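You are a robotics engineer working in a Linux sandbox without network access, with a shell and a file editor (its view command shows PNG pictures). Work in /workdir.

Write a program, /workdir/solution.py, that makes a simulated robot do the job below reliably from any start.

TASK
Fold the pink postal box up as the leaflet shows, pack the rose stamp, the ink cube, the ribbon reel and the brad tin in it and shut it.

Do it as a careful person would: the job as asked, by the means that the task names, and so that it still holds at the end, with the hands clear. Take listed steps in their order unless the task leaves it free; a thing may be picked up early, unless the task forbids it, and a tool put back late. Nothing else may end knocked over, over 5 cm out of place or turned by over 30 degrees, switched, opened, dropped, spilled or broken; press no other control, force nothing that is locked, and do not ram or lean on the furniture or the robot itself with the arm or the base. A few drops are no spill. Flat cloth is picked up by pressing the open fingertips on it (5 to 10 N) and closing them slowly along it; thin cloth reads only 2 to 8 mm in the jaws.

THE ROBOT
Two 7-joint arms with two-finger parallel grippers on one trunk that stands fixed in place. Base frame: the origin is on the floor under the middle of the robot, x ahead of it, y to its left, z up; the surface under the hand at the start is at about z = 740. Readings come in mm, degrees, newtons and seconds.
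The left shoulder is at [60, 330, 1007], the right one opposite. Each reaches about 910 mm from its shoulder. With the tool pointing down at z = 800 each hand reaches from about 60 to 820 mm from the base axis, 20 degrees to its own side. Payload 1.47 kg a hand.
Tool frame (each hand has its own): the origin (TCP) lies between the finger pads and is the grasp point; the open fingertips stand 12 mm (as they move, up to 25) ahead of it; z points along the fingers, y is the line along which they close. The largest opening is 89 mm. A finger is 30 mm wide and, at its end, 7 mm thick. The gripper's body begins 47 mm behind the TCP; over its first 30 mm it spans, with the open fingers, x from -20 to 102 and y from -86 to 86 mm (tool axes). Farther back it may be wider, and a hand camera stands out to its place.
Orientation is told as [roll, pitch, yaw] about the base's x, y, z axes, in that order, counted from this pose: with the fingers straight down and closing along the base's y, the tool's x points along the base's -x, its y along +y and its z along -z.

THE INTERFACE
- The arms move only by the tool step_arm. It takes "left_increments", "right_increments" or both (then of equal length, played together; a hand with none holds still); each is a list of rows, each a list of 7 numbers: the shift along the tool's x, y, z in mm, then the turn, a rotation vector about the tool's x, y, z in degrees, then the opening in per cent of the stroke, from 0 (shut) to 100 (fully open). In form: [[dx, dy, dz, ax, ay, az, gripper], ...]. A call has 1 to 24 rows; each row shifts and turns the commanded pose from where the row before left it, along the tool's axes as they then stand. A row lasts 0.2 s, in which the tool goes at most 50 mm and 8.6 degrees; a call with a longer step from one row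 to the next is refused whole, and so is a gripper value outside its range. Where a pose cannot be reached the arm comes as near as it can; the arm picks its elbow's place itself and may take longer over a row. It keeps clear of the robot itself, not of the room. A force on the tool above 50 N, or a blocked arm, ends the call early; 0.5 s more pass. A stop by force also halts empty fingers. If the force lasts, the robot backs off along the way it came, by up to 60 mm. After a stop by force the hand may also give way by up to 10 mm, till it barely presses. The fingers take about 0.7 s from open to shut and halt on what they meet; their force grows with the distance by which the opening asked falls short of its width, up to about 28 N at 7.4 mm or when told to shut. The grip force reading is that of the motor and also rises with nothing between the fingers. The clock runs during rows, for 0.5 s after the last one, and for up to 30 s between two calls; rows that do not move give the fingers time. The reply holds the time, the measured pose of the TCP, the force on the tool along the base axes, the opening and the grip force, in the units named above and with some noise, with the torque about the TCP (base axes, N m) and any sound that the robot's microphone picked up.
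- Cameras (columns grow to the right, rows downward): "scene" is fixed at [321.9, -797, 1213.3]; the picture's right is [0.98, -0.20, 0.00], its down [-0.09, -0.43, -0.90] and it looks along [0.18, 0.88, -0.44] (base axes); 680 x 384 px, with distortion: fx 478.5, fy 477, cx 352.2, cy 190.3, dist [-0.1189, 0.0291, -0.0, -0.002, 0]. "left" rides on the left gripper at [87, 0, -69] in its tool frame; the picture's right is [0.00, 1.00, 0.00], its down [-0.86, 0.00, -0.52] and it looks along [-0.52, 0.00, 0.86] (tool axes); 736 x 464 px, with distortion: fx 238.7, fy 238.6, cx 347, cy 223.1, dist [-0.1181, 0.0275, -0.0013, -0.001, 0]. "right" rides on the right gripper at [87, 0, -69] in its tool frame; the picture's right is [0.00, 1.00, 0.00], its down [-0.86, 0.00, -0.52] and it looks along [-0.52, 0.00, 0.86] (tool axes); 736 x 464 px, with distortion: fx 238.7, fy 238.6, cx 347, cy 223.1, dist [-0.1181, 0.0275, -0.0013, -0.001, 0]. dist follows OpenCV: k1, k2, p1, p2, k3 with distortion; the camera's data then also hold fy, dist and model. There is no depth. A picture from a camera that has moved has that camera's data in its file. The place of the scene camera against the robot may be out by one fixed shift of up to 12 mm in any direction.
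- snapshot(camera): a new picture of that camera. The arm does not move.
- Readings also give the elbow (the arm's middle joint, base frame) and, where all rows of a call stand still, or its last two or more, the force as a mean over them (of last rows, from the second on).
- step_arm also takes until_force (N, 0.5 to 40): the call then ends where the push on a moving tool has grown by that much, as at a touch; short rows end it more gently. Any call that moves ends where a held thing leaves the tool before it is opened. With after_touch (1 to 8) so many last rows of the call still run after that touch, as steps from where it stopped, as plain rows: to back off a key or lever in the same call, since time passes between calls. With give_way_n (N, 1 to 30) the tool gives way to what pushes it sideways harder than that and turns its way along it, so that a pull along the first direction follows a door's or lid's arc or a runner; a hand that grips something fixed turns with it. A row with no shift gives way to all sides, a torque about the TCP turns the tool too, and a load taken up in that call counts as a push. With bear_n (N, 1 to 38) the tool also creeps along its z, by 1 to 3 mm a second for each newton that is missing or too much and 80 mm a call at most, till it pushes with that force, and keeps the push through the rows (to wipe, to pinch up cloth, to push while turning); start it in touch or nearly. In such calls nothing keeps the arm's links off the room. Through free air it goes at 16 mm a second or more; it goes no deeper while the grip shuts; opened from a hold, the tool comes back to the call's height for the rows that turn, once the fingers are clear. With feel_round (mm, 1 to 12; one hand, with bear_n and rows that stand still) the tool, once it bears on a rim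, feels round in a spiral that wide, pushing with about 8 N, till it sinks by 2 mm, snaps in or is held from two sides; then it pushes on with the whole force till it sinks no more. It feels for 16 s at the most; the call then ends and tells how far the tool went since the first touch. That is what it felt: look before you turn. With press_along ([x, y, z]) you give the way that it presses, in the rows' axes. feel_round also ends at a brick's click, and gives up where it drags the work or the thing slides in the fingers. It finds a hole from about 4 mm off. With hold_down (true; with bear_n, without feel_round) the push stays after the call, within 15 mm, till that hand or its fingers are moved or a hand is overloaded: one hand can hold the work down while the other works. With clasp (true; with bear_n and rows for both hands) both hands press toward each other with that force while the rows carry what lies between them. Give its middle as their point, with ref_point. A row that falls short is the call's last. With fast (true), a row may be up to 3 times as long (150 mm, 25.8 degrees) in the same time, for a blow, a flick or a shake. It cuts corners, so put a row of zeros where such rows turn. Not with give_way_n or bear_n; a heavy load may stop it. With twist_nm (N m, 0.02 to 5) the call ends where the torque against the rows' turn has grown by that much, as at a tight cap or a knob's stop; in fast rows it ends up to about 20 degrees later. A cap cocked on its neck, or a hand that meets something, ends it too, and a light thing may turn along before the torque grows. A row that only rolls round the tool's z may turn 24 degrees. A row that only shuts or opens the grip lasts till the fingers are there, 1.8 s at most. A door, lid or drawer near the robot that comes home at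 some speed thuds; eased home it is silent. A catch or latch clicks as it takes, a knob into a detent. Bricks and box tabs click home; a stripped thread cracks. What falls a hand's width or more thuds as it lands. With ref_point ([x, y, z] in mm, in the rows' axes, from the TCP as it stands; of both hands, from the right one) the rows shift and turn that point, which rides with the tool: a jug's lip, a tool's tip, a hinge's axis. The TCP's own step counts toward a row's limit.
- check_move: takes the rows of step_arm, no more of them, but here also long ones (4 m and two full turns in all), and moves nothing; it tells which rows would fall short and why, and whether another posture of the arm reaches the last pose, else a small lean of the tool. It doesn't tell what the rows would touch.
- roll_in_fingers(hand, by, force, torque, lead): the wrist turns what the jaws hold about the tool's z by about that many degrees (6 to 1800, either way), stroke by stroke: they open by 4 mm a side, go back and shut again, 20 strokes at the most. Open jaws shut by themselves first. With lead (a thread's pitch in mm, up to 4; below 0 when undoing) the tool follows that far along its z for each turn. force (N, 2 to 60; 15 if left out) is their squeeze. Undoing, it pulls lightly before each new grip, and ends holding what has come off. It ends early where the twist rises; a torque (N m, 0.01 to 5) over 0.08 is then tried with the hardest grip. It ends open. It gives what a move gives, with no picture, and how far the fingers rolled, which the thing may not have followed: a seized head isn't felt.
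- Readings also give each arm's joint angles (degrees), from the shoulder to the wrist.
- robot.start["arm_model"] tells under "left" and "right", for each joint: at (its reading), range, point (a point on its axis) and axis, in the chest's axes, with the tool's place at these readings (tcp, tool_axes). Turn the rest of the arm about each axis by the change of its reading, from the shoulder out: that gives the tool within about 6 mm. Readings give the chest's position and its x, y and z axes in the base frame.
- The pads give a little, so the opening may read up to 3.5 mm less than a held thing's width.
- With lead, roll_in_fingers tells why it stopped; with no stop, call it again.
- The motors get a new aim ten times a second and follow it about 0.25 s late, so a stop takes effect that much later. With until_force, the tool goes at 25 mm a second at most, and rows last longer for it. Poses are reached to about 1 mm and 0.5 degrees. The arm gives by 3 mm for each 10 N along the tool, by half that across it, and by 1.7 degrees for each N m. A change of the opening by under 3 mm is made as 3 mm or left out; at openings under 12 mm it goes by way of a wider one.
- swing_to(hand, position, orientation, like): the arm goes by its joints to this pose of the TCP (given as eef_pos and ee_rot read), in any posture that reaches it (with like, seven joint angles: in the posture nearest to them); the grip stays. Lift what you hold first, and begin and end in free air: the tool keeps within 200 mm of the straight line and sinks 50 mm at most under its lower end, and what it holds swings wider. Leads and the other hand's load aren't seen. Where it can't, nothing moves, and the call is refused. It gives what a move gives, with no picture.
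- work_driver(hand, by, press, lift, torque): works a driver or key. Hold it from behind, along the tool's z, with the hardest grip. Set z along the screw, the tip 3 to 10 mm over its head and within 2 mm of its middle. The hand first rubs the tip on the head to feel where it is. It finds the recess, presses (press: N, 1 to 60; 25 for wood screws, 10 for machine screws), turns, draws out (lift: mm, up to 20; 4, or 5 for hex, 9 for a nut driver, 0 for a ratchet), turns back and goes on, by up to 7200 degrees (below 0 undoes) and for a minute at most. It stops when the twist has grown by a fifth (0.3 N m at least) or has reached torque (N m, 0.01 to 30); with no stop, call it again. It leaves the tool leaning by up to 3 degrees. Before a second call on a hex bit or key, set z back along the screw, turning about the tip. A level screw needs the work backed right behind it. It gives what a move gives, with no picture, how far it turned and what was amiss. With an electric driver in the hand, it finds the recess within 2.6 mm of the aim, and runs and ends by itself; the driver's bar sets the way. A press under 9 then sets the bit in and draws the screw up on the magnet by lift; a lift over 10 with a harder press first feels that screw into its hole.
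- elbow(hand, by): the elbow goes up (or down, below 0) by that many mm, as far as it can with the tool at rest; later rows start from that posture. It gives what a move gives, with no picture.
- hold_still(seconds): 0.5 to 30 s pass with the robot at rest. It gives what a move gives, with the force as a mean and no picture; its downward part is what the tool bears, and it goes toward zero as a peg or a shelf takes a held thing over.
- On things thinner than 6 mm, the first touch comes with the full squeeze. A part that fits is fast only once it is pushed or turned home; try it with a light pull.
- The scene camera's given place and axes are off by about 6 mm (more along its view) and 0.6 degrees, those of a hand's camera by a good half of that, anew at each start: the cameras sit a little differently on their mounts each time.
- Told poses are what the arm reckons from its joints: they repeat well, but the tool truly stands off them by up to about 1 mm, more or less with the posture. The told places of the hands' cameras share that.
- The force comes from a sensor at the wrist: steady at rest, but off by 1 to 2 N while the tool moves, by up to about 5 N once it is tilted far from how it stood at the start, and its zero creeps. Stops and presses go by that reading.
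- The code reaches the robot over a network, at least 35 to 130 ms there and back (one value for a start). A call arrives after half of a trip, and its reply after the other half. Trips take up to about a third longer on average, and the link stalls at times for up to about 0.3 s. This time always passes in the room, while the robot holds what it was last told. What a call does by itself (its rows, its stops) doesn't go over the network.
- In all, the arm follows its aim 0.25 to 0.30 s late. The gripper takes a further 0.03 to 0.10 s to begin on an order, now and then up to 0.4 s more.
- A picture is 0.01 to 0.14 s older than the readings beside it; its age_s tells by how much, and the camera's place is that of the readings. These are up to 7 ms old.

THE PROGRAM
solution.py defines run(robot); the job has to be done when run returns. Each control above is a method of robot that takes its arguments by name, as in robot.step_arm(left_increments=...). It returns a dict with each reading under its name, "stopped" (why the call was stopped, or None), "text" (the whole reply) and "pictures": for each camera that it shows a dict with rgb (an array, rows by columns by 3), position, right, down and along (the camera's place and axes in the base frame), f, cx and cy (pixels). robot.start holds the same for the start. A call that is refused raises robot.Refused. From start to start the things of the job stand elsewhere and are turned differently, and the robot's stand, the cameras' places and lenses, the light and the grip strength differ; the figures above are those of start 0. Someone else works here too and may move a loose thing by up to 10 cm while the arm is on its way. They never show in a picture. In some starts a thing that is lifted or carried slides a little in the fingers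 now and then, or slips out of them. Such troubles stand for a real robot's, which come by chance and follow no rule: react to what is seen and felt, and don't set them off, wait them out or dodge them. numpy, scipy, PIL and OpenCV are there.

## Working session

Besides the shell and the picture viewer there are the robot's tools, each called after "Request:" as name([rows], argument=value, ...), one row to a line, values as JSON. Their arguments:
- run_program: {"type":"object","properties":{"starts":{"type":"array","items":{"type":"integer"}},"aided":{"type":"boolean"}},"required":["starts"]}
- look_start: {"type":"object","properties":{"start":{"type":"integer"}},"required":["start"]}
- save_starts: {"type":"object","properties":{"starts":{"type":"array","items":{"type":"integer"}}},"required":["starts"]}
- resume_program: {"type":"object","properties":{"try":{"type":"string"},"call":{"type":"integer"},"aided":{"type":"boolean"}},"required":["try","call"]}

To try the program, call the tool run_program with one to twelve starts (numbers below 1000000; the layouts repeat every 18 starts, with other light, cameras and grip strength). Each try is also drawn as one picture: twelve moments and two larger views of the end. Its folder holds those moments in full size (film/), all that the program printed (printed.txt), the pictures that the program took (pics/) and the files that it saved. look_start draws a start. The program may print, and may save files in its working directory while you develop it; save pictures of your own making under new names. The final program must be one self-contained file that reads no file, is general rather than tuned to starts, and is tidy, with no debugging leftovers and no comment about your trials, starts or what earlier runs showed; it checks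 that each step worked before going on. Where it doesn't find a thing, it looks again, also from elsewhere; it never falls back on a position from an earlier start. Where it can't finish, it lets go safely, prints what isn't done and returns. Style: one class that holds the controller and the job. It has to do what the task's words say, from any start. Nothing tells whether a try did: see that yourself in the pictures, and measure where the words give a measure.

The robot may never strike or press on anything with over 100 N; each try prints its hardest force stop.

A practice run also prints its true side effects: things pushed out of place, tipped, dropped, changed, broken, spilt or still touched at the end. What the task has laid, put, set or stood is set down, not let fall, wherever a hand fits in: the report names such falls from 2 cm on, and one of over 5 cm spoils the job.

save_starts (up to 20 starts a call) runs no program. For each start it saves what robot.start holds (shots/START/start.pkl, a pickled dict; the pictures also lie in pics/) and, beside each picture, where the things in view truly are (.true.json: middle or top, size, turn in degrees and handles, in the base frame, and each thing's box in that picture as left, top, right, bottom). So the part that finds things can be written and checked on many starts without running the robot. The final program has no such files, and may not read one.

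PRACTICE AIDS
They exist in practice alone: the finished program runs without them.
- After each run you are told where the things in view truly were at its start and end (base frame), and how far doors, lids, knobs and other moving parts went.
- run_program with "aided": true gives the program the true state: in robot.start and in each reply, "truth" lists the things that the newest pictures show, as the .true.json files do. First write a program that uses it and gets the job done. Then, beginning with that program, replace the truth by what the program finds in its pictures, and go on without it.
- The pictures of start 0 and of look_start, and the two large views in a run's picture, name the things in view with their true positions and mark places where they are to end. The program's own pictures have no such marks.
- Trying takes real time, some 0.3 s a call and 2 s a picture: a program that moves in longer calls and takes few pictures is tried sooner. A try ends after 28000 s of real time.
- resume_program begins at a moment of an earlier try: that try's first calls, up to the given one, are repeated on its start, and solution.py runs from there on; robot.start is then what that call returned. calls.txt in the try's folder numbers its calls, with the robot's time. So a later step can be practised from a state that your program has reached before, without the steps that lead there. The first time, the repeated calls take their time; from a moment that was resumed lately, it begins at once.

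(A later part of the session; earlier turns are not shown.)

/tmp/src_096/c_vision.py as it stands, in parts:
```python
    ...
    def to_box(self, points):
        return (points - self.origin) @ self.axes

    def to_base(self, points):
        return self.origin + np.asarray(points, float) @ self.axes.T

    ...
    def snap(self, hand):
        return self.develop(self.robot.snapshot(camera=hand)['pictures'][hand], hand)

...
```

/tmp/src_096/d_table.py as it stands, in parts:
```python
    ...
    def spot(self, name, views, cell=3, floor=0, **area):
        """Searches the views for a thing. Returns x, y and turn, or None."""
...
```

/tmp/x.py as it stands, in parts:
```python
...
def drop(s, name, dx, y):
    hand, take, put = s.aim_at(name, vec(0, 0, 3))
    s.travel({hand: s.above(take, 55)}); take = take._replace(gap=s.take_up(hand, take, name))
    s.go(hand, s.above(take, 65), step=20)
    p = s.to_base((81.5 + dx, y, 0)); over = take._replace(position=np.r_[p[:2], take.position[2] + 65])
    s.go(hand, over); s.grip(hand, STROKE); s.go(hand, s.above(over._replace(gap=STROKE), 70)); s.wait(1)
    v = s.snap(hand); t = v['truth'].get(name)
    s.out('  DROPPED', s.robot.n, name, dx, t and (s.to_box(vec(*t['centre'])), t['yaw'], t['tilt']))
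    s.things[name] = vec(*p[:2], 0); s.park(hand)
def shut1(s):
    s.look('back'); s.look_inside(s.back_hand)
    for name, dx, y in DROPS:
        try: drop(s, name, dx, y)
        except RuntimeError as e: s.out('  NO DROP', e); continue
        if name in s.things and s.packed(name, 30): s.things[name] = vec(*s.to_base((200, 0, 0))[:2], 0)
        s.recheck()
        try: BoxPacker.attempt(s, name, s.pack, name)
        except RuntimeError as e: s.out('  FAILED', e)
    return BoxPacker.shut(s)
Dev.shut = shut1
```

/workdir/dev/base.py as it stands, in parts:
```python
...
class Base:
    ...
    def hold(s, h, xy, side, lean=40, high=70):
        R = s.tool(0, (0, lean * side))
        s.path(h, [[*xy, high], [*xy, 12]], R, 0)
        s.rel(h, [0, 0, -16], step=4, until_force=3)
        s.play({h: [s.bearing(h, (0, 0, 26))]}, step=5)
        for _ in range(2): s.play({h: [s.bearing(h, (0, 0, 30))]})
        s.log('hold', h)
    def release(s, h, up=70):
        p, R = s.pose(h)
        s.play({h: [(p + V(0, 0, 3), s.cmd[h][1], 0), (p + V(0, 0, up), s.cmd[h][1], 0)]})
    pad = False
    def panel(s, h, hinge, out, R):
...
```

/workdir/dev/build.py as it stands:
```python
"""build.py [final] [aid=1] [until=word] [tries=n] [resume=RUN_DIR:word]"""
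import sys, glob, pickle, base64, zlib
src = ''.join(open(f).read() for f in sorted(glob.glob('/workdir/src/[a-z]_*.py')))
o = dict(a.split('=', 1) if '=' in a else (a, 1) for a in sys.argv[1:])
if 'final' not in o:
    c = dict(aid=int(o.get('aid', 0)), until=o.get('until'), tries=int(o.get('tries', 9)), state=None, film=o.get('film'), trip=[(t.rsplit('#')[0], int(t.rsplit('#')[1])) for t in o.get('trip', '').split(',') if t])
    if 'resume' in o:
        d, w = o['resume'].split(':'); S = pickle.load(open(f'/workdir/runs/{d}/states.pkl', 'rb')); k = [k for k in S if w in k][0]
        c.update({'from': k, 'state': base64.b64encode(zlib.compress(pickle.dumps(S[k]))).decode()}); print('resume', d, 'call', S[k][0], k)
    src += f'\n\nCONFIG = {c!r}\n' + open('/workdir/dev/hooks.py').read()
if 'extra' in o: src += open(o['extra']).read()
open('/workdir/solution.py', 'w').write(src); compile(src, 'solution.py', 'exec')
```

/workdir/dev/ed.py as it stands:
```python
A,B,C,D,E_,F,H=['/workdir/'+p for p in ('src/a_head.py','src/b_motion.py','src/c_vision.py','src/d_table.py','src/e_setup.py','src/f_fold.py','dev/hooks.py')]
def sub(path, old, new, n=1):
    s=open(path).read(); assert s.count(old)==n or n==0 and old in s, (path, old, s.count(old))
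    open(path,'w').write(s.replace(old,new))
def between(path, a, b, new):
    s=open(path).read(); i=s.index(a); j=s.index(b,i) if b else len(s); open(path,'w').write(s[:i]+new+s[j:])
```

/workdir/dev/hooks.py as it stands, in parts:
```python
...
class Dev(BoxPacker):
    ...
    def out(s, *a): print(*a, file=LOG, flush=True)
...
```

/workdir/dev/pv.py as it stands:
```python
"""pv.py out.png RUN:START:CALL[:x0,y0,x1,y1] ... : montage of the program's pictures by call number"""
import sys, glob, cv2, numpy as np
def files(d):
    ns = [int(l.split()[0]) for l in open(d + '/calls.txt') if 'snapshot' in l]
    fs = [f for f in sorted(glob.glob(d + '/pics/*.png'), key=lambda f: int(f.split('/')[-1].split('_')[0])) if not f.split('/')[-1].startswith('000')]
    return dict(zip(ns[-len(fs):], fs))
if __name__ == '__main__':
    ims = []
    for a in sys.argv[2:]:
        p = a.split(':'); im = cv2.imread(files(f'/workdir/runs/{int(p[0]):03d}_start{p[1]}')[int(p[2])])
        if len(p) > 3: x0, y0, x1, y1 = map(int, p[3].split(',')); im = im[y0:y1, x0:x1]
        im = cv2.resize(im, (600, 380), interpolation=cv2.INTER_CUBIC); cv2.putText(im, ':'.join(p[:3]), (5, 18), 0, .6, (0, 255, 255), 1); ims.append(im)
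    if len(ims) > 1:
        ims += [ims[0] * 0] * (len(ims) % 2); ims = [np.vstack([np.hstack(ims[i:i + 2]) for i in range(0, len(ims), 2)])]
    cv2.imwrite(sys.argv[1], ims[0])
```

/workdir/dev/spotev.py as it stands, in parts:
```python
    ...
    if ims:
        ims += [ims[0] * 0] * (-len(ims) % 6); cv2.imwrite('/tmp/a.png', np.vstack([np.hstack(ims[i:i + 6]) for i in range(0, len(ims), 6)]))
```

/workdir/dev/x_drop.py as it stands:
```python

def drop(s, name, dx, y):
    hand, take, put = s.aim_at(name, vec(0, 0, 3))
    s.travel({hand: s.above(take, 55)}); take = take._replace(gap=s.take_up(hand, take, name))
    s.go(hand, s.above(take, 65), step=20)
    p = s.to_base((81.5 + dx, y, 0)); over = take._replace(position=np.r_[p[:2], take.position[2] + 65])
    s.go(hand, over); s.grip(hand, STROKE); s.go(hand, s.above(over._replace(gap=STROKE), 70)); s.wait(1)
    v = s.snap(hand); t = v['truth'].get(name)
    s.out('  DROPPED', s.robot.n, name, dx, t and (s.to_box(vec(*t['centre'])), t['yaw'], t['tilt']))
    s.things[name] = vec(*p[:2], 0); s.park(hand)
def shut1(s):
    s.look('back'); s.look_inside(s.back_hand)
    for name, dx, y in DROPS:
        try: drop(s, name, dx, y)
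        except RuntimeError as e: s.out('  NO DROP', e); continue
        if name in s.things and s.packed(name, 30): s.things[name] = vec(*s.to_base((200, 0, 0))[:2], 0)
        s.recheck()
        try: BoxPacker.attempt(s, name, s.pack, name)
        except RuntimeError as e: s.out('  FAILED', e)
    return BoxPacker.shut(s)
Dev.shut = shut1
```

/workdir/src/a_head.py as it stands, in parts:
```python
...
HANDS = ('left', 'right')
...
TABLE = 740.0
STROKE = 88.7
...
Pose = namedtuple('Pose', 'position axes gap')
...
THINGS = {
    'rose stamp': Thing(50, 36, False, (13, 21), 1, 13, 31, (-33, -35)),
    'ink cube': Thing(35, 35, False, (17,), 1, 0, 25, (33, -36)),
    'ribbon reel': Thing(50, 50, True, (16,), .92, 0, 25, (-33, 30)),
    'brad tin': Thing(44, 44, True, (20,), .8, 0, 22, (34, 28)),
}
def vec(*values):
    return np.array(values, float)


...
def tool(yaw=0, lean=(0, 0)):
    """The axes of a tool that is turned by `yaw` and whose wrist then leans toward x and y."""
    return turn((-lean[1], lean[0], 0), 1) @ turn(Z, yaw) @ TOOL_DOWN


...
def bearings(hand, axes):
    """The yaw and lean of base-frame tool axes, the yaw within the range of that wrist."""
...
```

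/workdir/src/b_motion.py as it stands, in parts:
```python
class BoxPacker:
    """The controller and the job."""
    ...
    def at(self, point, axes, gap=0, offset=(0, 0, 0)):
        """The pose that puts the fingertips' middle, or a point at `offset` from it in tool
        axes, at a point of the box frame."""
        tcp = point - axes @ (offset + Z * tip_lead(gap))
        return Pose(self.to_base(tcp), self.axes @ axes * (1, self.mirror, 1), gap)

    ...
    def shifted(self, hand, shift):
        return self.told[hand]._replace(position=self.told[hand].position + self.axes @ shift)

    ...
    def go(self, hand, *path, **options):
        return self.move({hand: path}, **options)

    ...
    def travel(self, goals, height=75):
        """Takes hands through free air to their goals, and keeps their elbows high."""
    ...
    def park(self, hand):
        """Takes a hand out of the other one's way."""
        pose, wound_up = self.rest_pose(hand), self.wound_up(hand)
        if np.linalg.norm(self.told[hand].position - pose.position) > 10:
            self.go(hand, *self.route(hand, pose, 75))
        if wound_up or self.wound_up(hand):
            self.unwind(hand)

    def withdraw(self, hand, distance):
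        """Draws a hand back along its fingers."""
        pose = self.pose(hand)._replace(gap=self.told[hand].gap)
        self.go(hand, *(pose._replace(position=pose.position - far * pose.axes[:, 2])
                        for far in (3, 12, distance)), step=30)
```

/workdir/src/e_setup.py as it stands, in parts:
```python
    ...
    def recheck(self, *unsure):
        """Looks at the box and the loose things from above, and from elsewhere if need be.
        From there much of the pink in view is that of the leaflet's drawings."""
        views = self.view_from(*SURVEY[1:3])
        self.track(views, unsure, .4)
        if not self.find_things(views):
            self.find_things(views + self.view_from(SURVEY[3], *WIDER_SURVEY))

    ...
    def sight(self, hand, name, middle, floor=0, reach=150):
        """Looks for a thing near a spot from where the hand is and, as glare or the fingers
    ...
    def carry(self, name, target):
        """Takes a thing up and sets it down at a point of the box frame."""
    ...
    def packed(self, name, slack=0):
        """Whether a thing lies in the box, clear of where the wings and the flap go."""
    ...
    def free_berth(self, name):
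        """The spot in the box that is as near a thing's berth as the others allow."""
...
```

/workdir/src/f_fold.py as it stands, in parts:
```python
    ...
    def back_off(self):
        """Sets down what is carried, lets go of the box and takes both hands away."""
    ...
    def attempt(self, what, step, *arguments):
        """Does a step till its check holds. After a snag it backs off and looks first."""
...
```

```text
truly, at the start (base frame, mm): pink postal box middle [445.0, 161.0, 741.0], turned 151.0 degrees; rose stamp middle [710.0, 222.0, 750.0], turned 168.0 degrees; pink postal box inside top [444.0, 159.0, 743.0], turned 151.0 degrees; ink cube middle [644.0, 19.0, 750.0], turned 100.0 degrees; ribbon reel middle [652.0, -92.0, 750.0], turned 57.0 degrees; brad tin middle [558.0, -233.0, 750.0], turned 47.0 degrees; pink postal box front wall middle [496.0, 255.0, 741.0], turned to -0.0 degrees (shut 90.0, open 0.0); pink postal box wall top middle [510.0, 280.0, 741.0], turned to -0.0 degrees (shut 90.0, open 0.0); pink postal box left lid wing middle [428.0, -72.0, 741.0], turned to 0.0 degrees (shut 90.0, open 0.0); pink postal box inner wall middle [524.0, 305.0, 741.0], turned to 0.0 degrees (shut 90.0, open 0.0); pink postal box right front ear middle [402.0, 306.0, 741.0], turned to -0.0 degrees (shut 90.0, open 0.0); pink postal box left front ear middle [590.0, 204.0, 741.0], turned to -0.0 degrees (shut 90.0, open 0.0); pink postal box right side middle [351.0, 212.0, 741.0], turned to -0.0 degrees (shut 90.0, open 0.0); pink postal box left side middle [539.0, 109.0, 741.0], turned to -0.0 degrees (shut 90.0, open 0.0); feed table middle [454.0, 430.0, 765.0], turned -90.0 degrees; pink postal box left back ear middle [487.0, 16.0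, 741.0], turned to 0.0 degrees (shut 90.0, open 0.0)
truly, at the end (base frame, mm): pink postal box middle [418.0, 11.0, 741.0], turned 173.0 degrees; pink postal box wall top middle [428.0, 89.0, 793.0], turned to 89.5 degrees (shut 90.0, open 0.0); pink postal box front wall middle [429.0, 92.0, 767.0], turned to 89.4 degrees (shut 90.0, open 0.0); pink postal box lid flap middle [427.0, 80.0, 770.0], turned to 86.7 degrees (shut 90.0, open 0.0); pink postal box back wall middle [408.0, -71.0, 767.0], turned to 87.6 degrees (shut 90.0, open 0.0); pink postal box inner wall middle [428.0, 85.0, 767.0], turned to 89.7 degrees (shut 90.0, open 0.0); pink postal box lid middle [418.0, 4.0, 792.0], turned to 93.0 degrees (shut 90.0, open 0.0); pink postal box left lid wing middle [493.0, -3.0, 772.0], turned to 92.5 degrees (shut 90.0, open 0.0); pink postal box left side middle [499.0, 1.0, 767.0], turned to 91.3 degrees (shut 90.0, open 0.0); pink postal box right lid wing middle [342.0, 16.0, 772.0], turned to 92.3 degrees (shut 90.0, open 0.0); pink postal box right side middle [338.0, 21.0, 767.0], turned to 91.3 degrees (shut 90.0, open 0.0); feed table middle [454.0, 430.0, 765.0], turned -90.0 degrees; bridge plate middle [554.0, 460.0, 755.0], turned -90.0 degrees; crank middle [349.0, 465.0, 750.0], turned 0.0 degrees; postal box leaflet middle [817.0, -61.0, 873.0], turned -89.0 degrees; feed table middle [454.0, 560.0, 765.0], turned -90.0 degrees
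truly, parts that move: pink postal box front wall turns from 90 (shut) to 0 (open) degrees: -0 at the start, -0.2 to 90.6 on the way, 89.4 at the end; pink postal box wall top turns from 90 (shut) to 0 (open) degrees: -0 at the start, -0 to 94.7 on the way, 89.5 at the end; pink postal box left lid wing turns from 90 (shut) to 0 (open) degrees: 0 at the start, -0.1 to 156.3 on the way, 92.5 at the end; pink postal box inner wall turns from 90 (shut) to 0 (open) degrees: 0 at the start, 0 to 138.9 on the way, 89.7 at the end; pink postal box right front ear turns from 90 (shut) to 0 (open) degrees: -0 at the start, -73.6 to 157.8 on the way, 89.6 at the end; pink postal box left front ear turns from 90 (shut) to 0 (open) degrees: -0 at the start, -75.5 to 156.2 on the way, 89.6 at the end; pink postal box right side turns from 90 (shut) to 0 (open) degrees: -0 at the start, -0 to 159.4 on the way, 91.3 at the end; pink postal box left side turns from 90 (shut) to 0 (open) degrees: -0 at the start, -0 to 160 on the way, 91.3 at the end
The box is folded, packed and shut.

start 149: the program ran to its end; ended at 693 s after 428 calls; force stops 0; side effects: none; picture: runs/098_start149/film.png
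truly, at the start (base frame, mm): pink postal box middle [452.0, 7.0, 741.0], turned -178.0 degrees; rose stamp middle [657.0, 87.0, 750.0], turned -90.0 degrees; pink postal box inside top [453.0, 6.0, 743.0], turned -178.0 degrees; ink cube middle [667.0, -120.0, 750.0], turned -166.0 degrees; ribbon reel middle [646.0, -192.0, 750.0], turned -149.0 degrees; brad tin middle [603.0, -330.0, 750.0], turned -7.0 degrees; pink postal box inner wall middle [446.0, 172.0, 741.0], turned to -0.0 degrees (shut 90.0, open 0.0); pink postal box wall top middle [447.0, 143.0, 741.0], turned to -0.0 degrees (shut 90.0, open 0.0); pink postal box front wall middle [448.0, 114.0, 741.0], turned to -0.0 degrees (shut 90.0, open 0.0); pink postal box right front ear middle [341.0, 110.0, 741.0], turned to -0.0 degrees (shut 90.0, open 0.0); feed table middle [454.0, 330.0, 765.0], turned -90.0 degrees; pink postal box left front ear middle [555.0, 119.0, 741.0], turned to -0.0 degrees (shut 90.0, open 0.0); pink postal box lid flap middle [465.0, -299.0, 741.0], turned to 0.0 degrees (shut 90.0, open 0.0); pink postal box lid middle [461.0, -202.0, 741.0], turned to 0.0 degrees (shut 90.0, open 0.0); pink postal box right side middle [345.0, 3.0, 741.0], turned to -0.0 degrees (shut 90.0, open 0.0); pink postal box right lid wing middle [364.0, -209.0, 741.0], turned to 0.0 degrees (shut 90.0, open 0.0)
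truly, at the end (base frame, mm): pink postal box middle [420.0, 11.0, 741.0], turned 179.0 degrees; pink postal box wall top middle [422.0, 90.0, 793.0], turned to 88.8 degrees (shut 90.0, open 0.0); pink postal box front wall middle [422.0, 93.0, 767.0], turned to 89.4 degrees (shut 90.0, open 0.0); pink postal box lid flap middle [422.0, 81.0, 771.0], turned to 87.0 degrees (shut 90.0, open 0.0); pink postal box inner wall middle [422.0, 86.0, 767.0], turned to 90.4 degrees (shut 90.0, open 0.0); pink postal box back wall middle [418.0, -72.0, 767.0], turned to 87.5 degrees (shut 90.0, open 0.0); pink postal box lid middle [420.0, 4.0, 792.0], turned to 92.6 degrees (shut 90.0, open 0.0); pink postal box left lid wing middle [497.0, 5.0, 773.0], turned to 91.8 degrees (shut 90.0, open 0.0); pink postal box left side middle [501.0, 9.0, 767.0], turned to 91.2 degrees (shut 90.0, open 0.0); pink postal box right lid wing middle [344.0, 9.0, 773.0], turned to 92.2 degrees (shut 90.0, open 0.0); feed table middle [454.0, 330.0, 765.0], turned -90.0 degrees; pink postal box right side middle [339.0, 13.0, 767.0], turned to 91.2 degrees (shut 90.0, open 0.0); crank middle [349.0, 365.0, 750.0], turned 0.0 degrees; bridge plate middle [554.0, 360.0, 755.0], turned -90.0 degrees; feed table middle [454.0, 460.0, 765.0], turned -90.0 degrees; postal box leaflet middle [819.0, -120.0, 873.0], turned -90.0 degrees
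truly, parts that move: pink postal box inner wall turns from 90 (shut) to 0 (open) degrees: -0 at the start, -0 to 138.2 on the way, 90.4 at the end; pink postal box wall top turns from 90 (shut) to 0 (open) degrees: -0 at the start, -0 to 94.5 on the way, 88.8 at the end; pink postal box front wall turns from 90 (shut) to 0 (open) degrees: -0 at the start, -0.2 to 90.6 on the way, 89.4 at the end; pink postal box right front ear turns from 90 (shut) to 0 (open) degrees: -0 at the start, -71.5 to 158.2 on the way, 89.6 at the end; pink postal box left front ear turns from 90 (shut) to 0 (open) degrees: -0 at the start, -74.5 to 157 on the way, 89.6 at the end; pink postal box lid flap turns from 90 (shut) to 0 (open) degrees: 0 at the start, -48.6 to 113.4 on the way, 87 at the end; pink postal box lid turns from 90 (shut) to 0 (open) degrees: 0 at the start, -5.2 to 92.6 on the way, 92.6 at the end; pink postal box right side turns from 90 (shut) to 0 (open) degrees: -0 at the start, -0 to 158.8 on the way, 91.2 at the end
The box is folded, packed and shut.
```

```bash
cd /workdir; ls runs/098_start140/film; cat > dev/inside.py <<'EOF'
"""inside.py RUN : for each start the last look into the tray, and the last picture"""
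import sys, glob, json, cv2, numpy as np, pv
ims = []
for d in sorted(glob.glob(f'/workdir/runs/{int(sys.argv[1]):03d}_start*')):
    F = pv.files(d); ns = sorted(F)
    pairs = {n for n in ns if n + 1 in F and F[n].split('_')[-1] != F[n + 1].split('_')[-1]}; pairs |= {n + 1 for n in pairs}
    singles = [n for n in ns if n not in pairs]; row = []
    for n in singles[-1], ns[-1]:
        im = cv2.resize(cv2.imread(F[n])[:300, 150:550], (300, 225), interpolation=cv2.INTER_AREA); cv2.putText(im, f"{d.split('start')[1]}:{n}", (4, 14), 0, .5, (0, 255, 255), 1); row.append(im)
    ims.append(np.hstack(row))
ims += [ims[0] * 0] * (len(ims) % 2); cv2.imwrite('/tmp/a.png', np.vstack([np.hstack(ims[i:i + 2]) for i in range(0, len(ims), 2)]))
EOF
cd dev; python3 inside.py 98; grep -il "left the tool" ../runs/098*/calls.txt; grep -h -i -B1 -A1 "force" ../runs/098_start146/calls.txt | grep -vi until | head; head -5 ../runs/098_start146/calls.txt
```

```text
00_0s.png
01_43s.png
02_67s.png
03_106s.png
04_153s.png
05_192s.png
06_271s.png
07_341s.png
08_473s.png
09_652s.png
10_723s.png
11_828s.png
1 4.0 s swing_to
2 8.1 s swing_to
3 13.6 s step_arm
4 14.8 s step_arm
5 15.7 s step_arm
```

View /tmp/a.png

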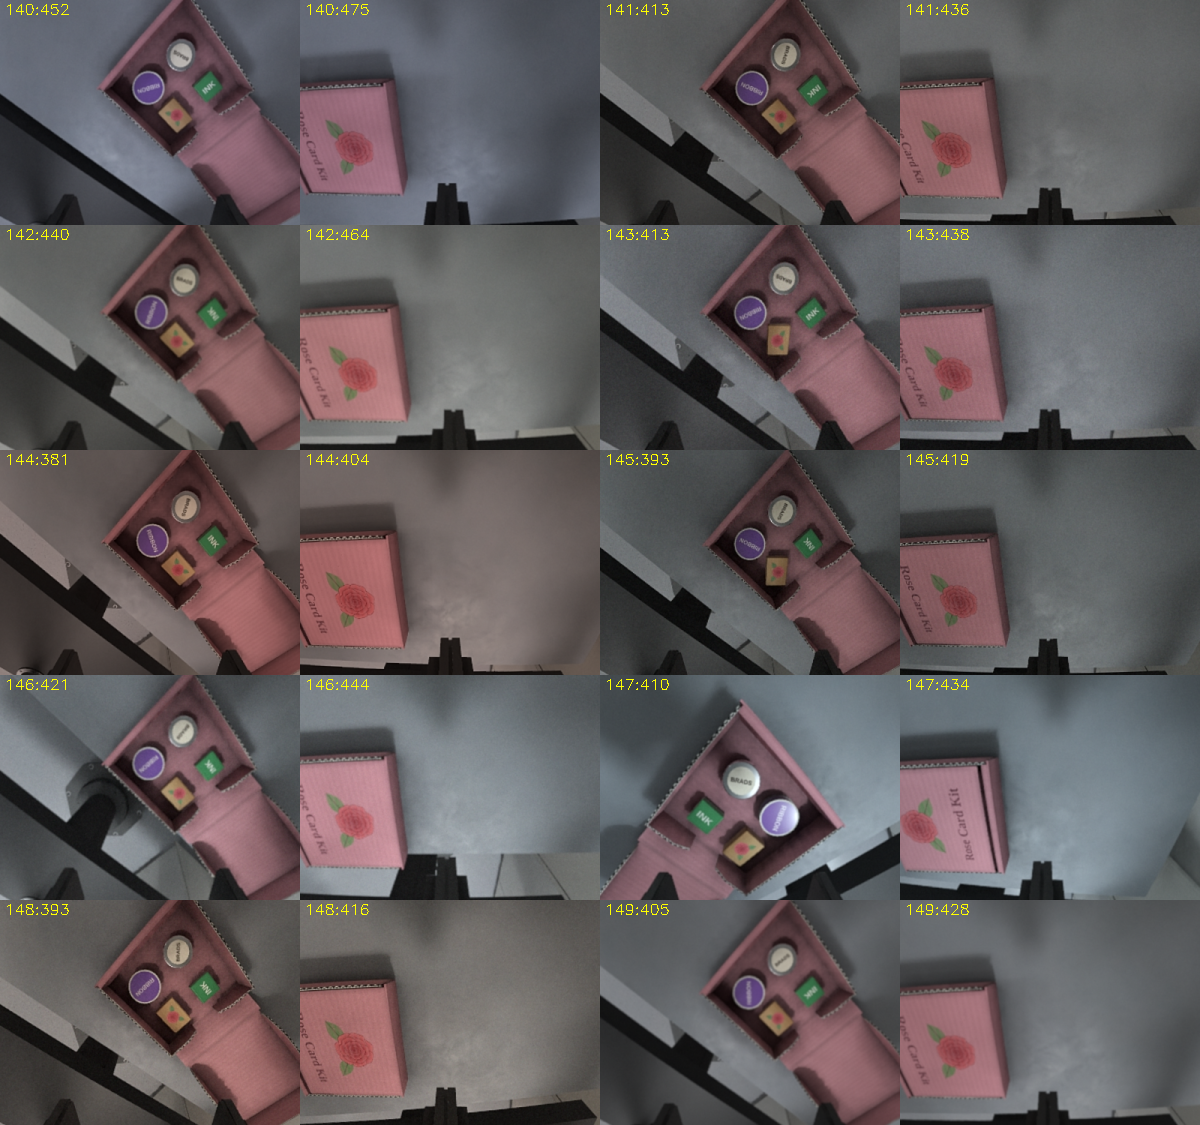

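View /workdir/runs/098_start146/film.png

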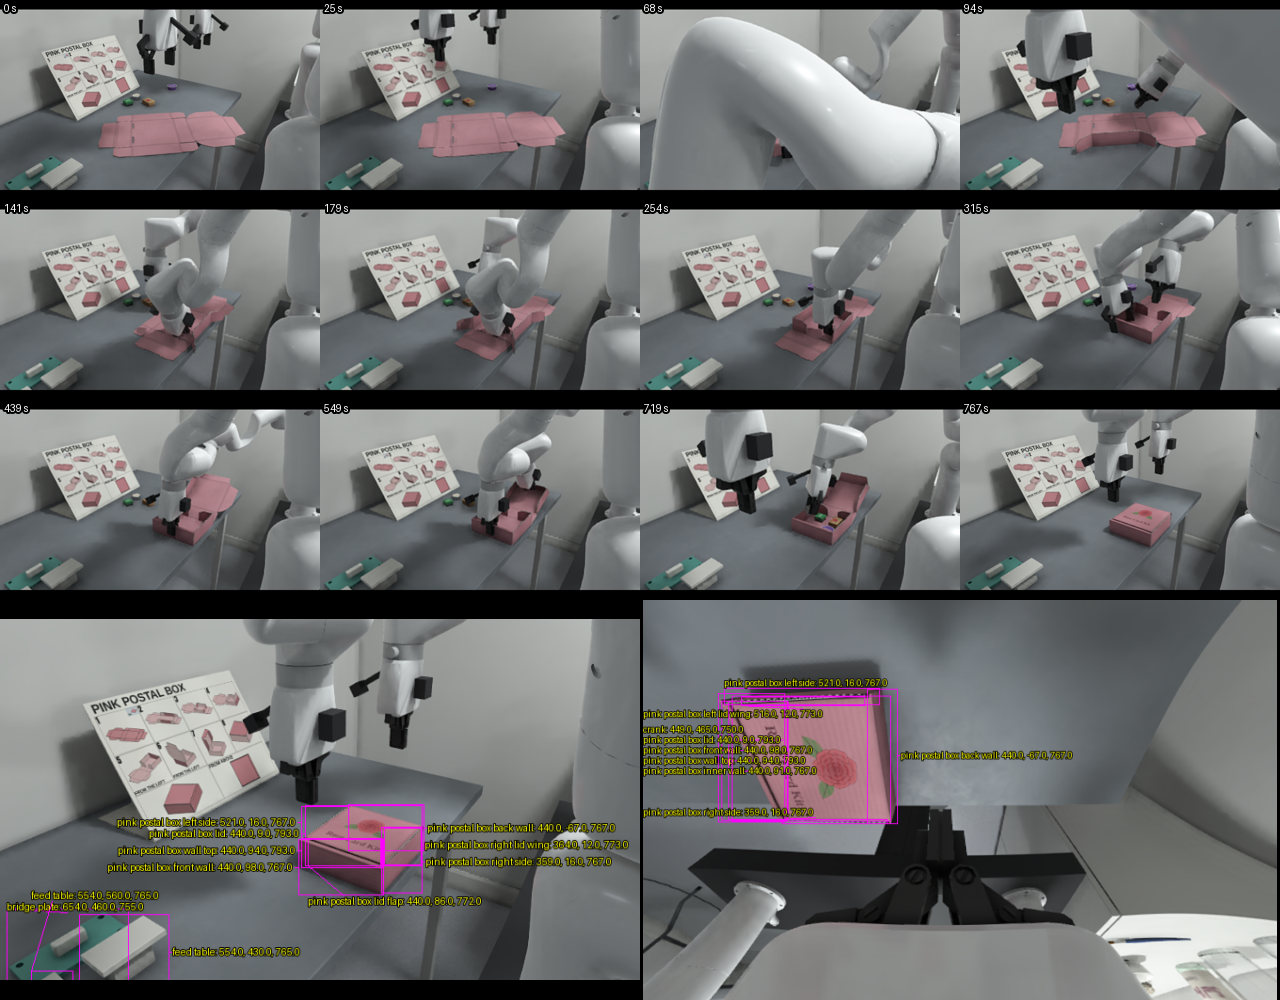

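```bash
cd /workdir; grep -E "DROP|FAIL" runs/097_start113/log.txt | cut -c1-170; python3 dev/pv.py /tmp/a.png 97:113:494 97:113:539 97:113:878 97:113:436
```

```text
  DROPPED 423 rose stamp 6 (array([135.8, -33.6,  10. ]), -92.0, 180)
  DROPPED 463 ink cube -5 (array([ 68. , -31.9,  20. ]), 167.0, 90)
  FAILED could not ink cube: the ink cube is not where it was
  DROPPED 846 ribbon reel -7 (array([68.5, 25.4, 45. ]), 73.0, 76)
  FAILED could not ribbon reel: something is in the way of the right hand
  NO DROP something is in the way of the right hand
```

View /tmp/a.png

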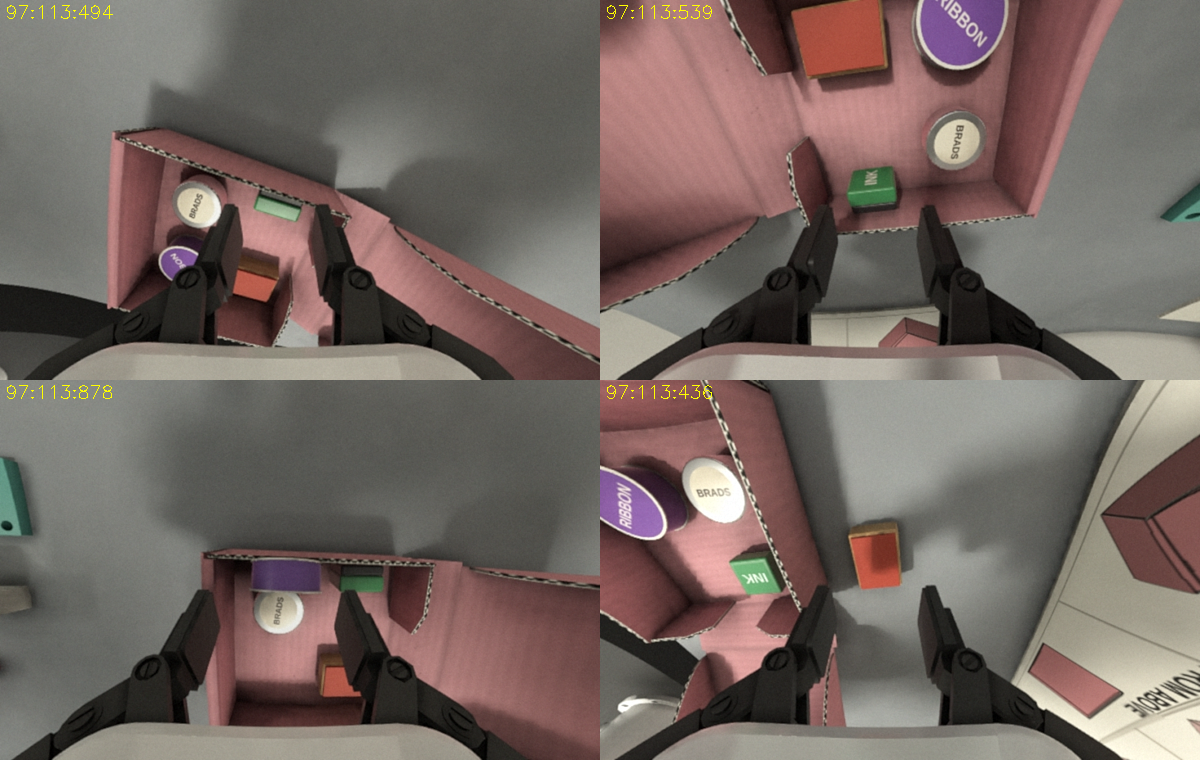

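```bash
cd /workdir/dev; cp -r ../src /workdir/dev/src_098; python3 - <<'EOF'
from ed import *
between(E_, "    def pack(self", None, '''    def feel_for(self, name):
        """Feels for a thing in the box and draws it away from the walls with the fingertips.
        Returns whether it is there."""
        hand, axes = self.back_hand, tool(-180)
        point = self.to_box(vec(*self.things[name][:2], TABLE)).clip((-62, -62, 12), (62, 56, 12))
        goal = point.clip(-35, 35)
        self.park(self.front_hand)
        self.travel({hand: self.at(point + 75 * Z, axes)})
        felt = self.go(hand, self.at(point, axes), step=3, until_force=3)
        if felt:
            self.go(hand, self.shifted(hand, goal - point - Z), step=3, until_force=20)
            self.things[name][:2] = self.to_base(goal)[:2]
        self.withdraw(hand, 90)
        return felt

    def pack(self, name):
        """Sets a thing down in the box, unless it has fallen in, and sees that it lies there."""
        self.needs_room = False
        if self.packed(name, 30) and not self.packed(name) and self.feel_for(name):
            self.recheck()
            self.look_inside(self.back_hand)
        self.look_inside(self.back_hand if self.packed(name) else self.carry(name, self.free_berth(name)))
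        return self.packed(name)

    def look_inside(self, hand):
        """Sees where the things that should be in the box lie. One that lies face down or
        under another may only be felt."""
        self.park(HANDS[hand == 'left'])
        yaw = bearings(hand, self.told[hand].axes)[0]
        self.travel({hand: Pose(self.to_base((0, 0, 160)), tool(yaw), STROKE)})
        views, unseen = [self.snap(hand)], []
        for name in [name for name in THINGS if self.packed(name, 30)]:
            seen = self.spot(name, views, 1.5, 3, middle=self.place[:2], reach=(110, 110))
            if seen is not None:
                self.things[name] = seen
            elif not self.sight(hand, name, self.place, 3, 110):
                unseen.append(name)
        for name in unseen:
            if not self.feel_for(name):
                del self.things[name]
                raise RuntimeError(f'the {name} is not found in the box')
''')
EOF
python3 - <<'EOF'
s=open('/workdir/dev/x_drop.py').read()
s=s.replace("""        try: BoxPacker.attempt(s, name, s.pack, name)
        except RuntimeError as e: s.out('  FAILED', e)
""","""        for _ in range(2):
            try:
                if s.pack(name): s.out('  PACKED', name); break
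            except RuntimeError as e: s.out('  SNAG', e); s.back_off(); s.recheck()
        else: raise Done
""")
open('/workdir/dev/x_drop.py','w').write(s)
EOF
cd ..; (cat dev/x_states.py; echo "DROPS=[('ink cube',-5,-35),('ribbon reel',-7,30)]"; cat dev/x_drop.py) > /tmp/x.py; python3 dev/build.py tries=1 extra=/tmp/x.py
```

```text
(no output)
```

Request:
resume_program(try="085_start113", call=404, aided=true)

```text
start 113: the program ran to its end; ended at 772 s after 77 calls; force stops 0; side effects: none; picture: runs/099_start113/film.png
truly, at the start (base frame, mm): pink postal box middle [452.0, 7.0, 741.0], turned -178.0 degrees; rose stamp middle [657.0, 87.0, 750.0], turned -90.0 degrees; pink postal box inside top [453.0, 6.0, 743.0], turned -178.0 degrees; ink cube middle [667.0, -120.0, 750.0], turned -166.0 degrees; ribbon reel middle [646.0, -192.0, 750.0], turned -149.0 degrees; brad tin middle [603.0, -330.0, 750.0], turned -7.0 degrees; pink postal box lid middle [461.0, -202.0, 741.0], turned to 0.0 degrees (shut 90.0, open 0.0); pink postal box lid flap middle [465.0, -299.0, 741.0], turned to 0.0 degrees (shut 90.0, open 0.0); pink postal box left lid wing middle [557.0, -201.0, 741.0], turned to 0.0 degrees (shut 90.0, open 0.0); pink postal box right lid wing middle [364.0, -209.0, 741.0], turned to 0.0 degrees (shut 90.0, open 0.0); pink postal box wall top middle [447.0, 143.0, 741.0], turned to -0.0 degrees (shut 90.0, open 0.0); pink postal box back wall middle [457.0, -100.0, 741.0], turned to -0.0 degrees (shut 90.0, open 0.0); pink postal box inner wall middle [446.0, 172.0, 741.0], turned to -0.0 degrees (shut 90.0, open 0.0); pink postal box front wall middle [448.0, 114.0, 741.0], turned to -0.0 degrees (shut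 90.0, open 0.0); pink postal box right front ear middle [341.0, 110.0, 741.0], turned to -0.0 degrees (shut 90.0, open 0.0); pink postal box left back ear middle [564.0, -95.0, 741.0], turned to 0.0 degrees (shut 90.0, open 0.0)
truly, at the end (base frame, mm): pink postal box middle [416.0, 10.0, 741.0], turned 178.0 degrees; pink postal box wall top middle [418.0, 89.0, 793.0], turned to 89.4 degrees (shut 90.0, open 0.0); pink postal box front wall middle [418.0, 92.0, 767.0], turned to 89.4 degrees (shut 90.0, open 0.0); pink postal box lid flap middle [418.0, 80.0, 772.0], turned to 87.3 degrees (shut 90.0, open 0.0); pink postal box back wall middle [413.0, -73.0, 767.0], turned to 87.5 degrees (shut 90.0, open 0.0); pink postal box inner wall middle [418.0, 85.0, 767.0], turned to 89.8 degrees (shut 90.0, open 0.0); pink postal box lid middle [416.0, 3.0, 793.0], turned to 92.4 degrees (shut 90.0, open 0.0); pink postal box left lid wing middle [492.0, 4.0, 773.0], turned to 92.4 degrees (shut 90.0, open 0.0); pink postal box left side middle [497.0, 8.0, 767.0], turned to 91.3 degrees (shut 90.0, open 0.0); pink postal box right lid wing middle [340.0, 8.0, 773.0], turned to 92.5 degrees (shut 90.0, open 0.0); feed table middle [454.0, 330.0, 765.0], turned -90.0 degrees; pink postal box right side middle [335.0, 12.0, 767.0], turned to 91.0 degrees (shut 90.0, open 0.0); crank middle [349.0, 365.0, 750.0], turned 0.0 degrees; bridge plate middle [554.0, 360.0, 755.0], turned -90.0 degrees; feed table middle [454.0, 460.0, 765.0], turned -90.0 degrees; postal box leaflet middle [819.0, -120.0, 873.0], turned -90.0 degrees
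truly, parts that move: pink postal box lid turns from 90 (shut) to 0 (open) degrees: 0 at the start, -0.5 to 92.4 on the way, 92.4 at the end; pink postal box lid flap turns from 90 (shut) to 0 (open) degrees: 0 at the start, 0 to 105.7 on the way, 87.3 at the end; pink postal box left lid wing turns from 90 (shut) to 0 (open) degrees: 0 at the start, 0 to 92.9 on the way, 92.4 at the end; pink postal box right lid wing turns from 90 (shut) to 0 (open) degrees: 0 at the start, 0 to 93.2 on the way, 92.5 at the end; pink postal box wall top turns from 90 (shut) to 0 (open) degrees: -0 at the start, -0 to 89.7 on the way, 89.4 at the end; pink postal box back wall turns from 90 (shut) to 0 (open) degrees: -0 at the start, -0 to 90.5 on the way, 87.5 at the end; pink postal box inner wall turns from 90 (shut) to 0 (open) degrees: -0 at the start, -0 to 89.8 on the way, 89.8 at the end; pink postal box front wall turns from 90 (shut) to 0 (open) degrees: -0 at the start, -0 to 89.5 on the way, 89.4 at the end
The box is folded, packed and shut.
end 481 calls 772 s fw89 wt89 iw90 bw88 lid92 fl87 N91 Nw92 Nbe90 F91 Fw92 Fbe90 Ffe90
```

```bash
cd /workdir; grep -E "DROP|SPOT.*(BAD|tilt [1-9])|FAIL|STOP|SNAG|PACKED| feel_for|RESULT" runs/099_start113/log.txt | cut -c1-130 | head -70
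```

```text
  DROPPED 424 ink cube -5 (array([115.8,  46.4,  10. ]), -159.0, 0)
446 set_down:1008 K35.6,-36.9,8.6 g35 |  STOP touch
  PACKED ink cube
457 lower<take_up:975 K-37.2,25.9,11.5 g58 |  STOP touch
  NO DROP something is in the way of the right hand
473 shut:1483 F-1.5,100.7,106.6 K0.0,-51.0,53.0 f-0,-1,2 g71 | fl93 Nw92.5 @416,10,-2,0  STOP in row 2 (right hand): the held thin
  RESULT ok
```

```bash
cd /workdir; sed -i 's/s.grip(hand, STROKE); s.go(hand, s.above(over._replace(gap=STROKE), 70))/s.grip(hand, take.gap + 22); s.go(hand, s.above(s.told[hand], 70))/' dev/x_drop.py; (cat dev/x_states.py; echo "DROPS=[('ink cube',-8,-35),('brad tin',-8,25),('rose stamp',-8,0),('ribbon reel',-14,30)]"; cat dev/x_drop.py) > /tmp/x.py; python3 dev/build.py tries=1 extra=/tmp/x.py
```

```text
(no output)
```

Request:
resume_program(try="085_start113", call=404, aided=true)

```text
start 113: the program ran to its end; ended at 872 s after 161 calls; force stops 0; side effects: none; picture: runs/100_start113/film.png
truly, at the start (base frame, mm): pink postal box middle [452.0, 7.0, 741.0], turned -178.0 degrees; rose stamp middle [657.0, 87.0, 750.0], turned -90.0 degrees; pink postal box inside top [453.0, 6.0, 743.0], turned -178.0 degrees; ink cube middle [667.0, -120.0, 750.0], turned -166.0 degrees; ribbon reel middle [646.0, -192.0, 750.0], turned -149.0 degrees; brad tin middle [603.0, -330.0, 750.0], turned -7.0 degrees; pink postal box lid middle [461.0, -202.0, 741.0], turned to 0.0 degrees (shut 90.0, open 0.0); pink postal box lid flap middle [465.0, -299.0, 741.0], turned to 0.0 degrees (shut 90.0, open 0.0); pink postal box left lid wing middle [557.0, -201.0, 741.0], turned to 0.0 degrees (shut 90.0, open 0.0); pink postal box right lid wing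 middle [364.0, -209.0, 741.0], turned to 0.0 degrees (shut 90.0, open 0.0); pink postal box wall top middle [447.0, 143.0, 741.0], turned to -0.0 degrees (shut 90.0, open 0.0); pink postal box back wall middle [457.0, -100.0, 741.0], turned to -0.0 degrees (shut 90.0, open 0.0); pink postal box inner wall middle [446.0, 172.0, 741.0], turned to -0.0 degrees (shut 90.0, open 0.0); pink postal box front wall middle [448.0, 114.0, 741.0], turned to -0.0 degrees (shut 90.0, open 0.0); pink postal box right front ear middle [341.0, 110.0, 741.0], turned to -0.0 degrees (shut 90.0, open 0.0); pink postal box left back ear middle [564.0, -95.0, 741.0], turned to 0.0 degrees (shut 90.0, open 0.0)
truly, at the end (base frame, mm): pink postal box middle [419.0, 1.0, 741.0], turned 178.0 degrees; rose stamp middle [383.0, -36.0, 753.0], turned -92.0 degrees; pink postal box inside top [419.0, 0.0, 743.0], turned 178.0 degrees; ink cube middle [485.0, -36.0, 760.0], turned 167.0 degrees; ribbon reel middle [383.0, 33.0, 753.0], turned 44.0 degrees; brad tin middle [454.0, 31.0, 753.0], turned -9.0 degrees; pink postal box lid flap middle [409.0, -258.0, 860.0], turned to 64.9 degrees (shut 90.0, open 0.0); pink postal box right lid wing middle [336.0, -183.0, 822.0], turned to 93.2 degrees (shut 90.0, open 0.0); pink postal box lid middle [411.0, -192.0, 803.0], turned to -0.5 degrees (shut 90.0, open 0.0); pink postal box left lid wing middle [488.0, -189.0, 822.0], turned to 92.9 degrees (shut 90.0, open 0.0); pink postal box wall top middle [422.0, 80.0, 793.0], turned to 89.7 degrees (shut 90.0, open 0.0); pink postal box right back ear middle [363.0, -74.0, 766.0], turned to 91.2 degrees (shut 90.0, open 0.0); pink postal box front wall middle [422.0, 83.0, 767.0], turned to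 89.5 degrees (shut 90.0, open 0.0); pink postal box inner wall middle [422.0, 76.0, 767.0], turned to 89.5 degrees (shut 90.0, open 0.0); pink postal box back wall middle [415.0, -103.0, 754.0], turned to 29.0 degrees (shut 90.0, open 0.0); pink postal box left back ear middle [468.0, -79.0, 766.0], turned to 89.1 degrees (shut 90.0, open 0.0)
truly, parts that move: pink postal box lid turns from 90 (shut) to 0 (open) degrees: 0 at the start, -0.5 to 0 on the way, -0.5 at the end; pink postal box lid flap turns from 90 (shut) to 0 (open) degrees: 0 at the start, 0 to 64.9 on the way, 64.9 at the end; pink postal box left lid wing turns from 90 (shut) to 0 (open) degrees: 0 at the start, 0 to 92.9 on the way, 92.9 at the end; pink postal box right lid wing turns from 90 (shut) to 0 (open) degrees: 0 at the start, 0 to 93.2 on the way, 93.2 at the end; pink postal box wall top turns from 90 (shut) to 0 (open) degrees: -0 at the start, -0 to 89.7 on the way, 89.7 at the end; pink postal box back wall turns from 90 (shut) to 0 (open) degrees: -0 at the start, -0 to 29.1 on the way, 29 at the end; pink postal box inner wall turns from 90 (shut) to 0 (open) degrees: -0 at the start, -0 to 89.5 on the way, 89.5 at the end; pink postal box front wall turns from 90 (shut) to 0 (open) degrees: -0 at the start, -0 to 89.5 on the way, 89.5 at the end
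shut the lid [404-565] []
end 565 calls 872 s fw90 wt90 iw90 bw29 fl65 N91 Nw93 Nbe91 F91 Fw93 Fbe89 Ffe90
```

```bash
cd /workdir; grep -E "DROP|SPOT.*(BAD|tilt [1-9])|FAIL|STOP|SNAG|PACKED| feel_for|RESULT" runs/100_start113/log.txt | cut -c1-130 | head -70
```

```text
  DROPPED 423 ink cube -8 (array([ 63.7, -33.9,  20. ]), 166.0, 90)
  SPOT 432 ink cube None [478.0, -38.0, 760.0] 166.0 tilt 90 BAD
  SPOT 448 ink cube [475. -36.  18.] [478.0, -38.0, 760.0] 166.0 tilt 90 
452 feel_for:1044 K60.5,-34.1,37.7 |  STOP touch
453 feel_for:1046 K37.7,-33.6,39.6 f1,-0,5 |  
  SPOT 467 ink cube [473.3 -40.2  40.5] [479.0, -38.0, 760.0] 166.0 tilt 90 BAD
  SPOT 470 ink cube [465.8 -46.2  40.5] [479.0, -38.0, 760.0] 166.0 tilt 90 BAD
473 lower<take_up:975 K52.0,-44.2,52.3 g50 |  STOP touch
  SNAG something is in the way of the right hand
  SPOT 489 ink cube None [480.0, -37.0, 760.0] 167.0 tilt 90 BAD
  SPOT 505 ink cube [478. -36.  18.] [480.0, -37.0, 760.0] 167.0 tilt 90 
509 feel_for:1044 K61.2,-35.2,37.6 |  STOP touch
510 feel_for:1046 K34.2,-34.9,38.7 f-0,0,4 |  
  SPOT 523 ink cube [478.  -38.5  40.5] [484.0, -36.0, 760.0] 166.0 tilt 90 BAD
  SPOT 526 ink cube [473.5 -41.5  40.5] [484.0, -36.0, 760.0] 166.0 tilt 90 BAD
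529 lower<take_up:975 K59.3,-39.2,50.8 f-0,0,2 g44 |  STOP touch
  SNAG something is in the way of the right hand
  SPOT 545 ink cube None [485.0, -36.0, 760.0] 167.0 tilt 90 BAD
  SPOT 565 ink cube [484. -33.  18.] [485.0, -36.0, 760.0] 167.0 tilt 90 
```

```bash
cd /workdir/dev; python3 - <<'EOF'
from ed import *
between(E_, "    def feel_for(self", "    def pack(self", '''    def feel_for(self, name):
        """Feels for a thing in the box with the edge of a fingertip, and draws that inward to
        tip over a thing that stands against a wall. Returns whether the thing is there."""
        hand, spot = self.back_hand, self.to_box(vec(*self.things[name][:2], TABLE + 14))
        out = max((X, -X, Y, -Y), key=spot.dot)
        axes = tool(-90 if out[0] else -180, -30 * out[:2])
        point, goal = spot.clip(-55, (55, 48, 55)) + 12 * out, spot.clip(-35, 35)
        self.park(self.front_hand)
        self.travel({hand: self.at(point + 75 * Z, axes)})
        felt = self.go(hand, self.at(point, axes), step=3, until_force=3)
        if felt:
            self.go(hand, self.shifted(hand, goal - point - Z), step=3, until_force=20)
            self.things[name][:2] = self.to_base(goal)[:2]
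        self.go(hand, self.shifted(hand, 70 * Z))
        return felt

''')
EOF
cd ..; (cat dev/x_states.py; echo "DROPS=[('ink cube',-8,-35),('brad tin',-8,25),('rose stamp',-8,0),('ribbon reel',-14,30)]"; cat dev/x_drop.py) > /tmp/x.py; python3 dev/build.py tries=1 extra=/tmp/x.py
```

```text
(no output)
```

Request:
resume_program(try="085_start113", call=404, aided=true)

```text
start 113: the program ran to its end; ended at 834 s after 123 calls; force stops 1, the hardest at 50 N; side effects: cutter leaflet was pushed out of place; picture: runs/101_start113/film.png
truly, at the start (base frame, mm): pink postal box middle [452.0, 7.0, 741.0], turned -178.0 degrees; rose stamp middle [657.0, 87.0, 750.0], turned -90.0 degrees; pink postal box inside top [453.0, 6.0, 743.0], turned -178.0 degrees; ink cube middle [667.0, -120.0, 750.0], turned -166.0 degrees; ribbon reel middle [646.0, -192.0, 750.0], turned -149.0 degrees; brad tin middle [603.0, -330.0, 750.0], turned -7.0 degrees; pink postal box lid middle [461.0, -202.0, 741.0], turned to 0.0 degrees (shut 90.0, open 0.0); pink postal box lid flap middle [465.0, -299.0, 741.0], turned to 0.0 degrees (shut 90.0, open 0.0); pink postal box left lid wing middle [557.0, -201.0, 741.0], turned to 0.0 degrees (shut 90.0, open 0.0); pink postal box right lid wing middle [364.0, -209.0, 741.0], turned to 0.0 degrees (shut 90.0, open 0.0); pink postal box wall top middle [447.0, 143.0, 741.0], turned to -0.0 degrees (shut 90.0, open 0.0); pink postal box back wall middle [457.0, -100.0, 741.0], turned to -0.0 degrees (shut 90.0, open 0.0); pink postal box inner wall middle [446.0, 172.0, 741.0], turned to -0.0 degrees (shut 90.0, open 0.0); pink postal box front wall middle [448.0, 114.0, 741.0], turned to -0.0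 degrees (shut 90.0, open 0.0); pink postal box right front ear middle [341.0, 110.0, 741.0], turned to -0.0 degrees (shut 90.0, open 0.0); pink postal box left back ear middle [564.0, -95.0, 741.0], turned to 0.0 degrees (shut 90.0, open 0.0)
truly, at the end (base frame, mm): pink postal box middle [418.0, 1.0, 741.0], turned 178.0 degrees; rose stamp middle [382.0, -36.0, 753.0], turned -92.0 degrees; pink postal box inside top [418.0, -1.0, 743.0], turned 178.0 degrees; ink cube middle [452.0, -38.0, 753.0], turned 148.0 degrees; ribbon reel middle [382.0, 32.0, 753.0], turned 44.0 degrees; brad tin middle [478.0, 21.0, 765.0], turned -93.0 degrees; pink postal box left lid wing middle [486.0, -189.0, 822.0], turned to 92.9 degrees (shut 90.0, open 0.0); pink postal box lid flap middle [407.0, -258.0, 861.0], turned to 64.9 degrees (shut 90.0, open 0.0); pink postal box lid middle [410.0, -193.0, 803.0], turned to -0.4 degrees (shut 90.0, open 0.0); pink postal box left back ear middle [467.0, -80.0, 766.0], turned to 89.3 degrees (shut 90.0, open 0.0); pink postal box wall top middle [421.0, 79.0, 793.0], turned to 89.7 degrees (shut 90.0, open 0.0); postal box leaflet middle [819.0, -120.0, 873.0], turned -90.0 degrees; pink postal box left side middle [499.0, -3.0, 767.0], turned to 91.3 degrees (shut 90.0, open 0.0); pink postal box front wall middle [421.0, 82.0, 767.0], turned to 89.5 degrees (shut 90.0, open 0.0); pink postal box inner wall middle [421.0, 75.0, 767.0], turned to 89.5 degrees (shut 90.0, open 0.0); pink postal box right lid wing middle [334.0, -183.0, 822.0], turned to 93.2 degrees (shut 90.0, open 0.0)
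truly, parts that move: pink postal box lid turns from 90 (shut) to 0 (open) degrees: 0 at the start, -0.4 to 0 on the way, -0.4 at the end; pink postal box lid flap turns from 90 (shut) to 0 (open) degrees: 0 at the start, 0 to 64.9 on the way, 64.9 at the end; pink postal box left lid wing turns from 90 (shut) to 0 (open) degrees: 0 at the start, 0 to 92.9 on the way, 92.9 at the end; pink postal box right lid wing turns from 90 (shut) to 0 (open) degrees: 0 at the start, 0 to 93.2 on the way, 93.2 at the end; pink postal box wall top turns from 90 (shut) to 0 (open) degrees: -0 at the start, -0 to 89.7 on the way, 89.7 at the end; pink postal box back wall turns from 90 (shut) to 0 (open) degrees: -0 at the start, -0 to 29.1 on the way, 29.1 at the end; pink postal box inner wall turns from 90 (shut) to 0 (open) degrees: -0 at the start, -0 to 89.5 on the way, 89.5 at the end; pink postal box front wall turns from 90 (shut) to 0 (open) degrees: -0 at the start, -0 to 89.5 on the way, 89.5 at the end
shut the lid [404-527] []
end 527 calls 834 s fw90 wt90 iw90 bw29 fl65 N91 Nw93 Nbe91 F91 Fw93 Fbe89 Ffe90
```

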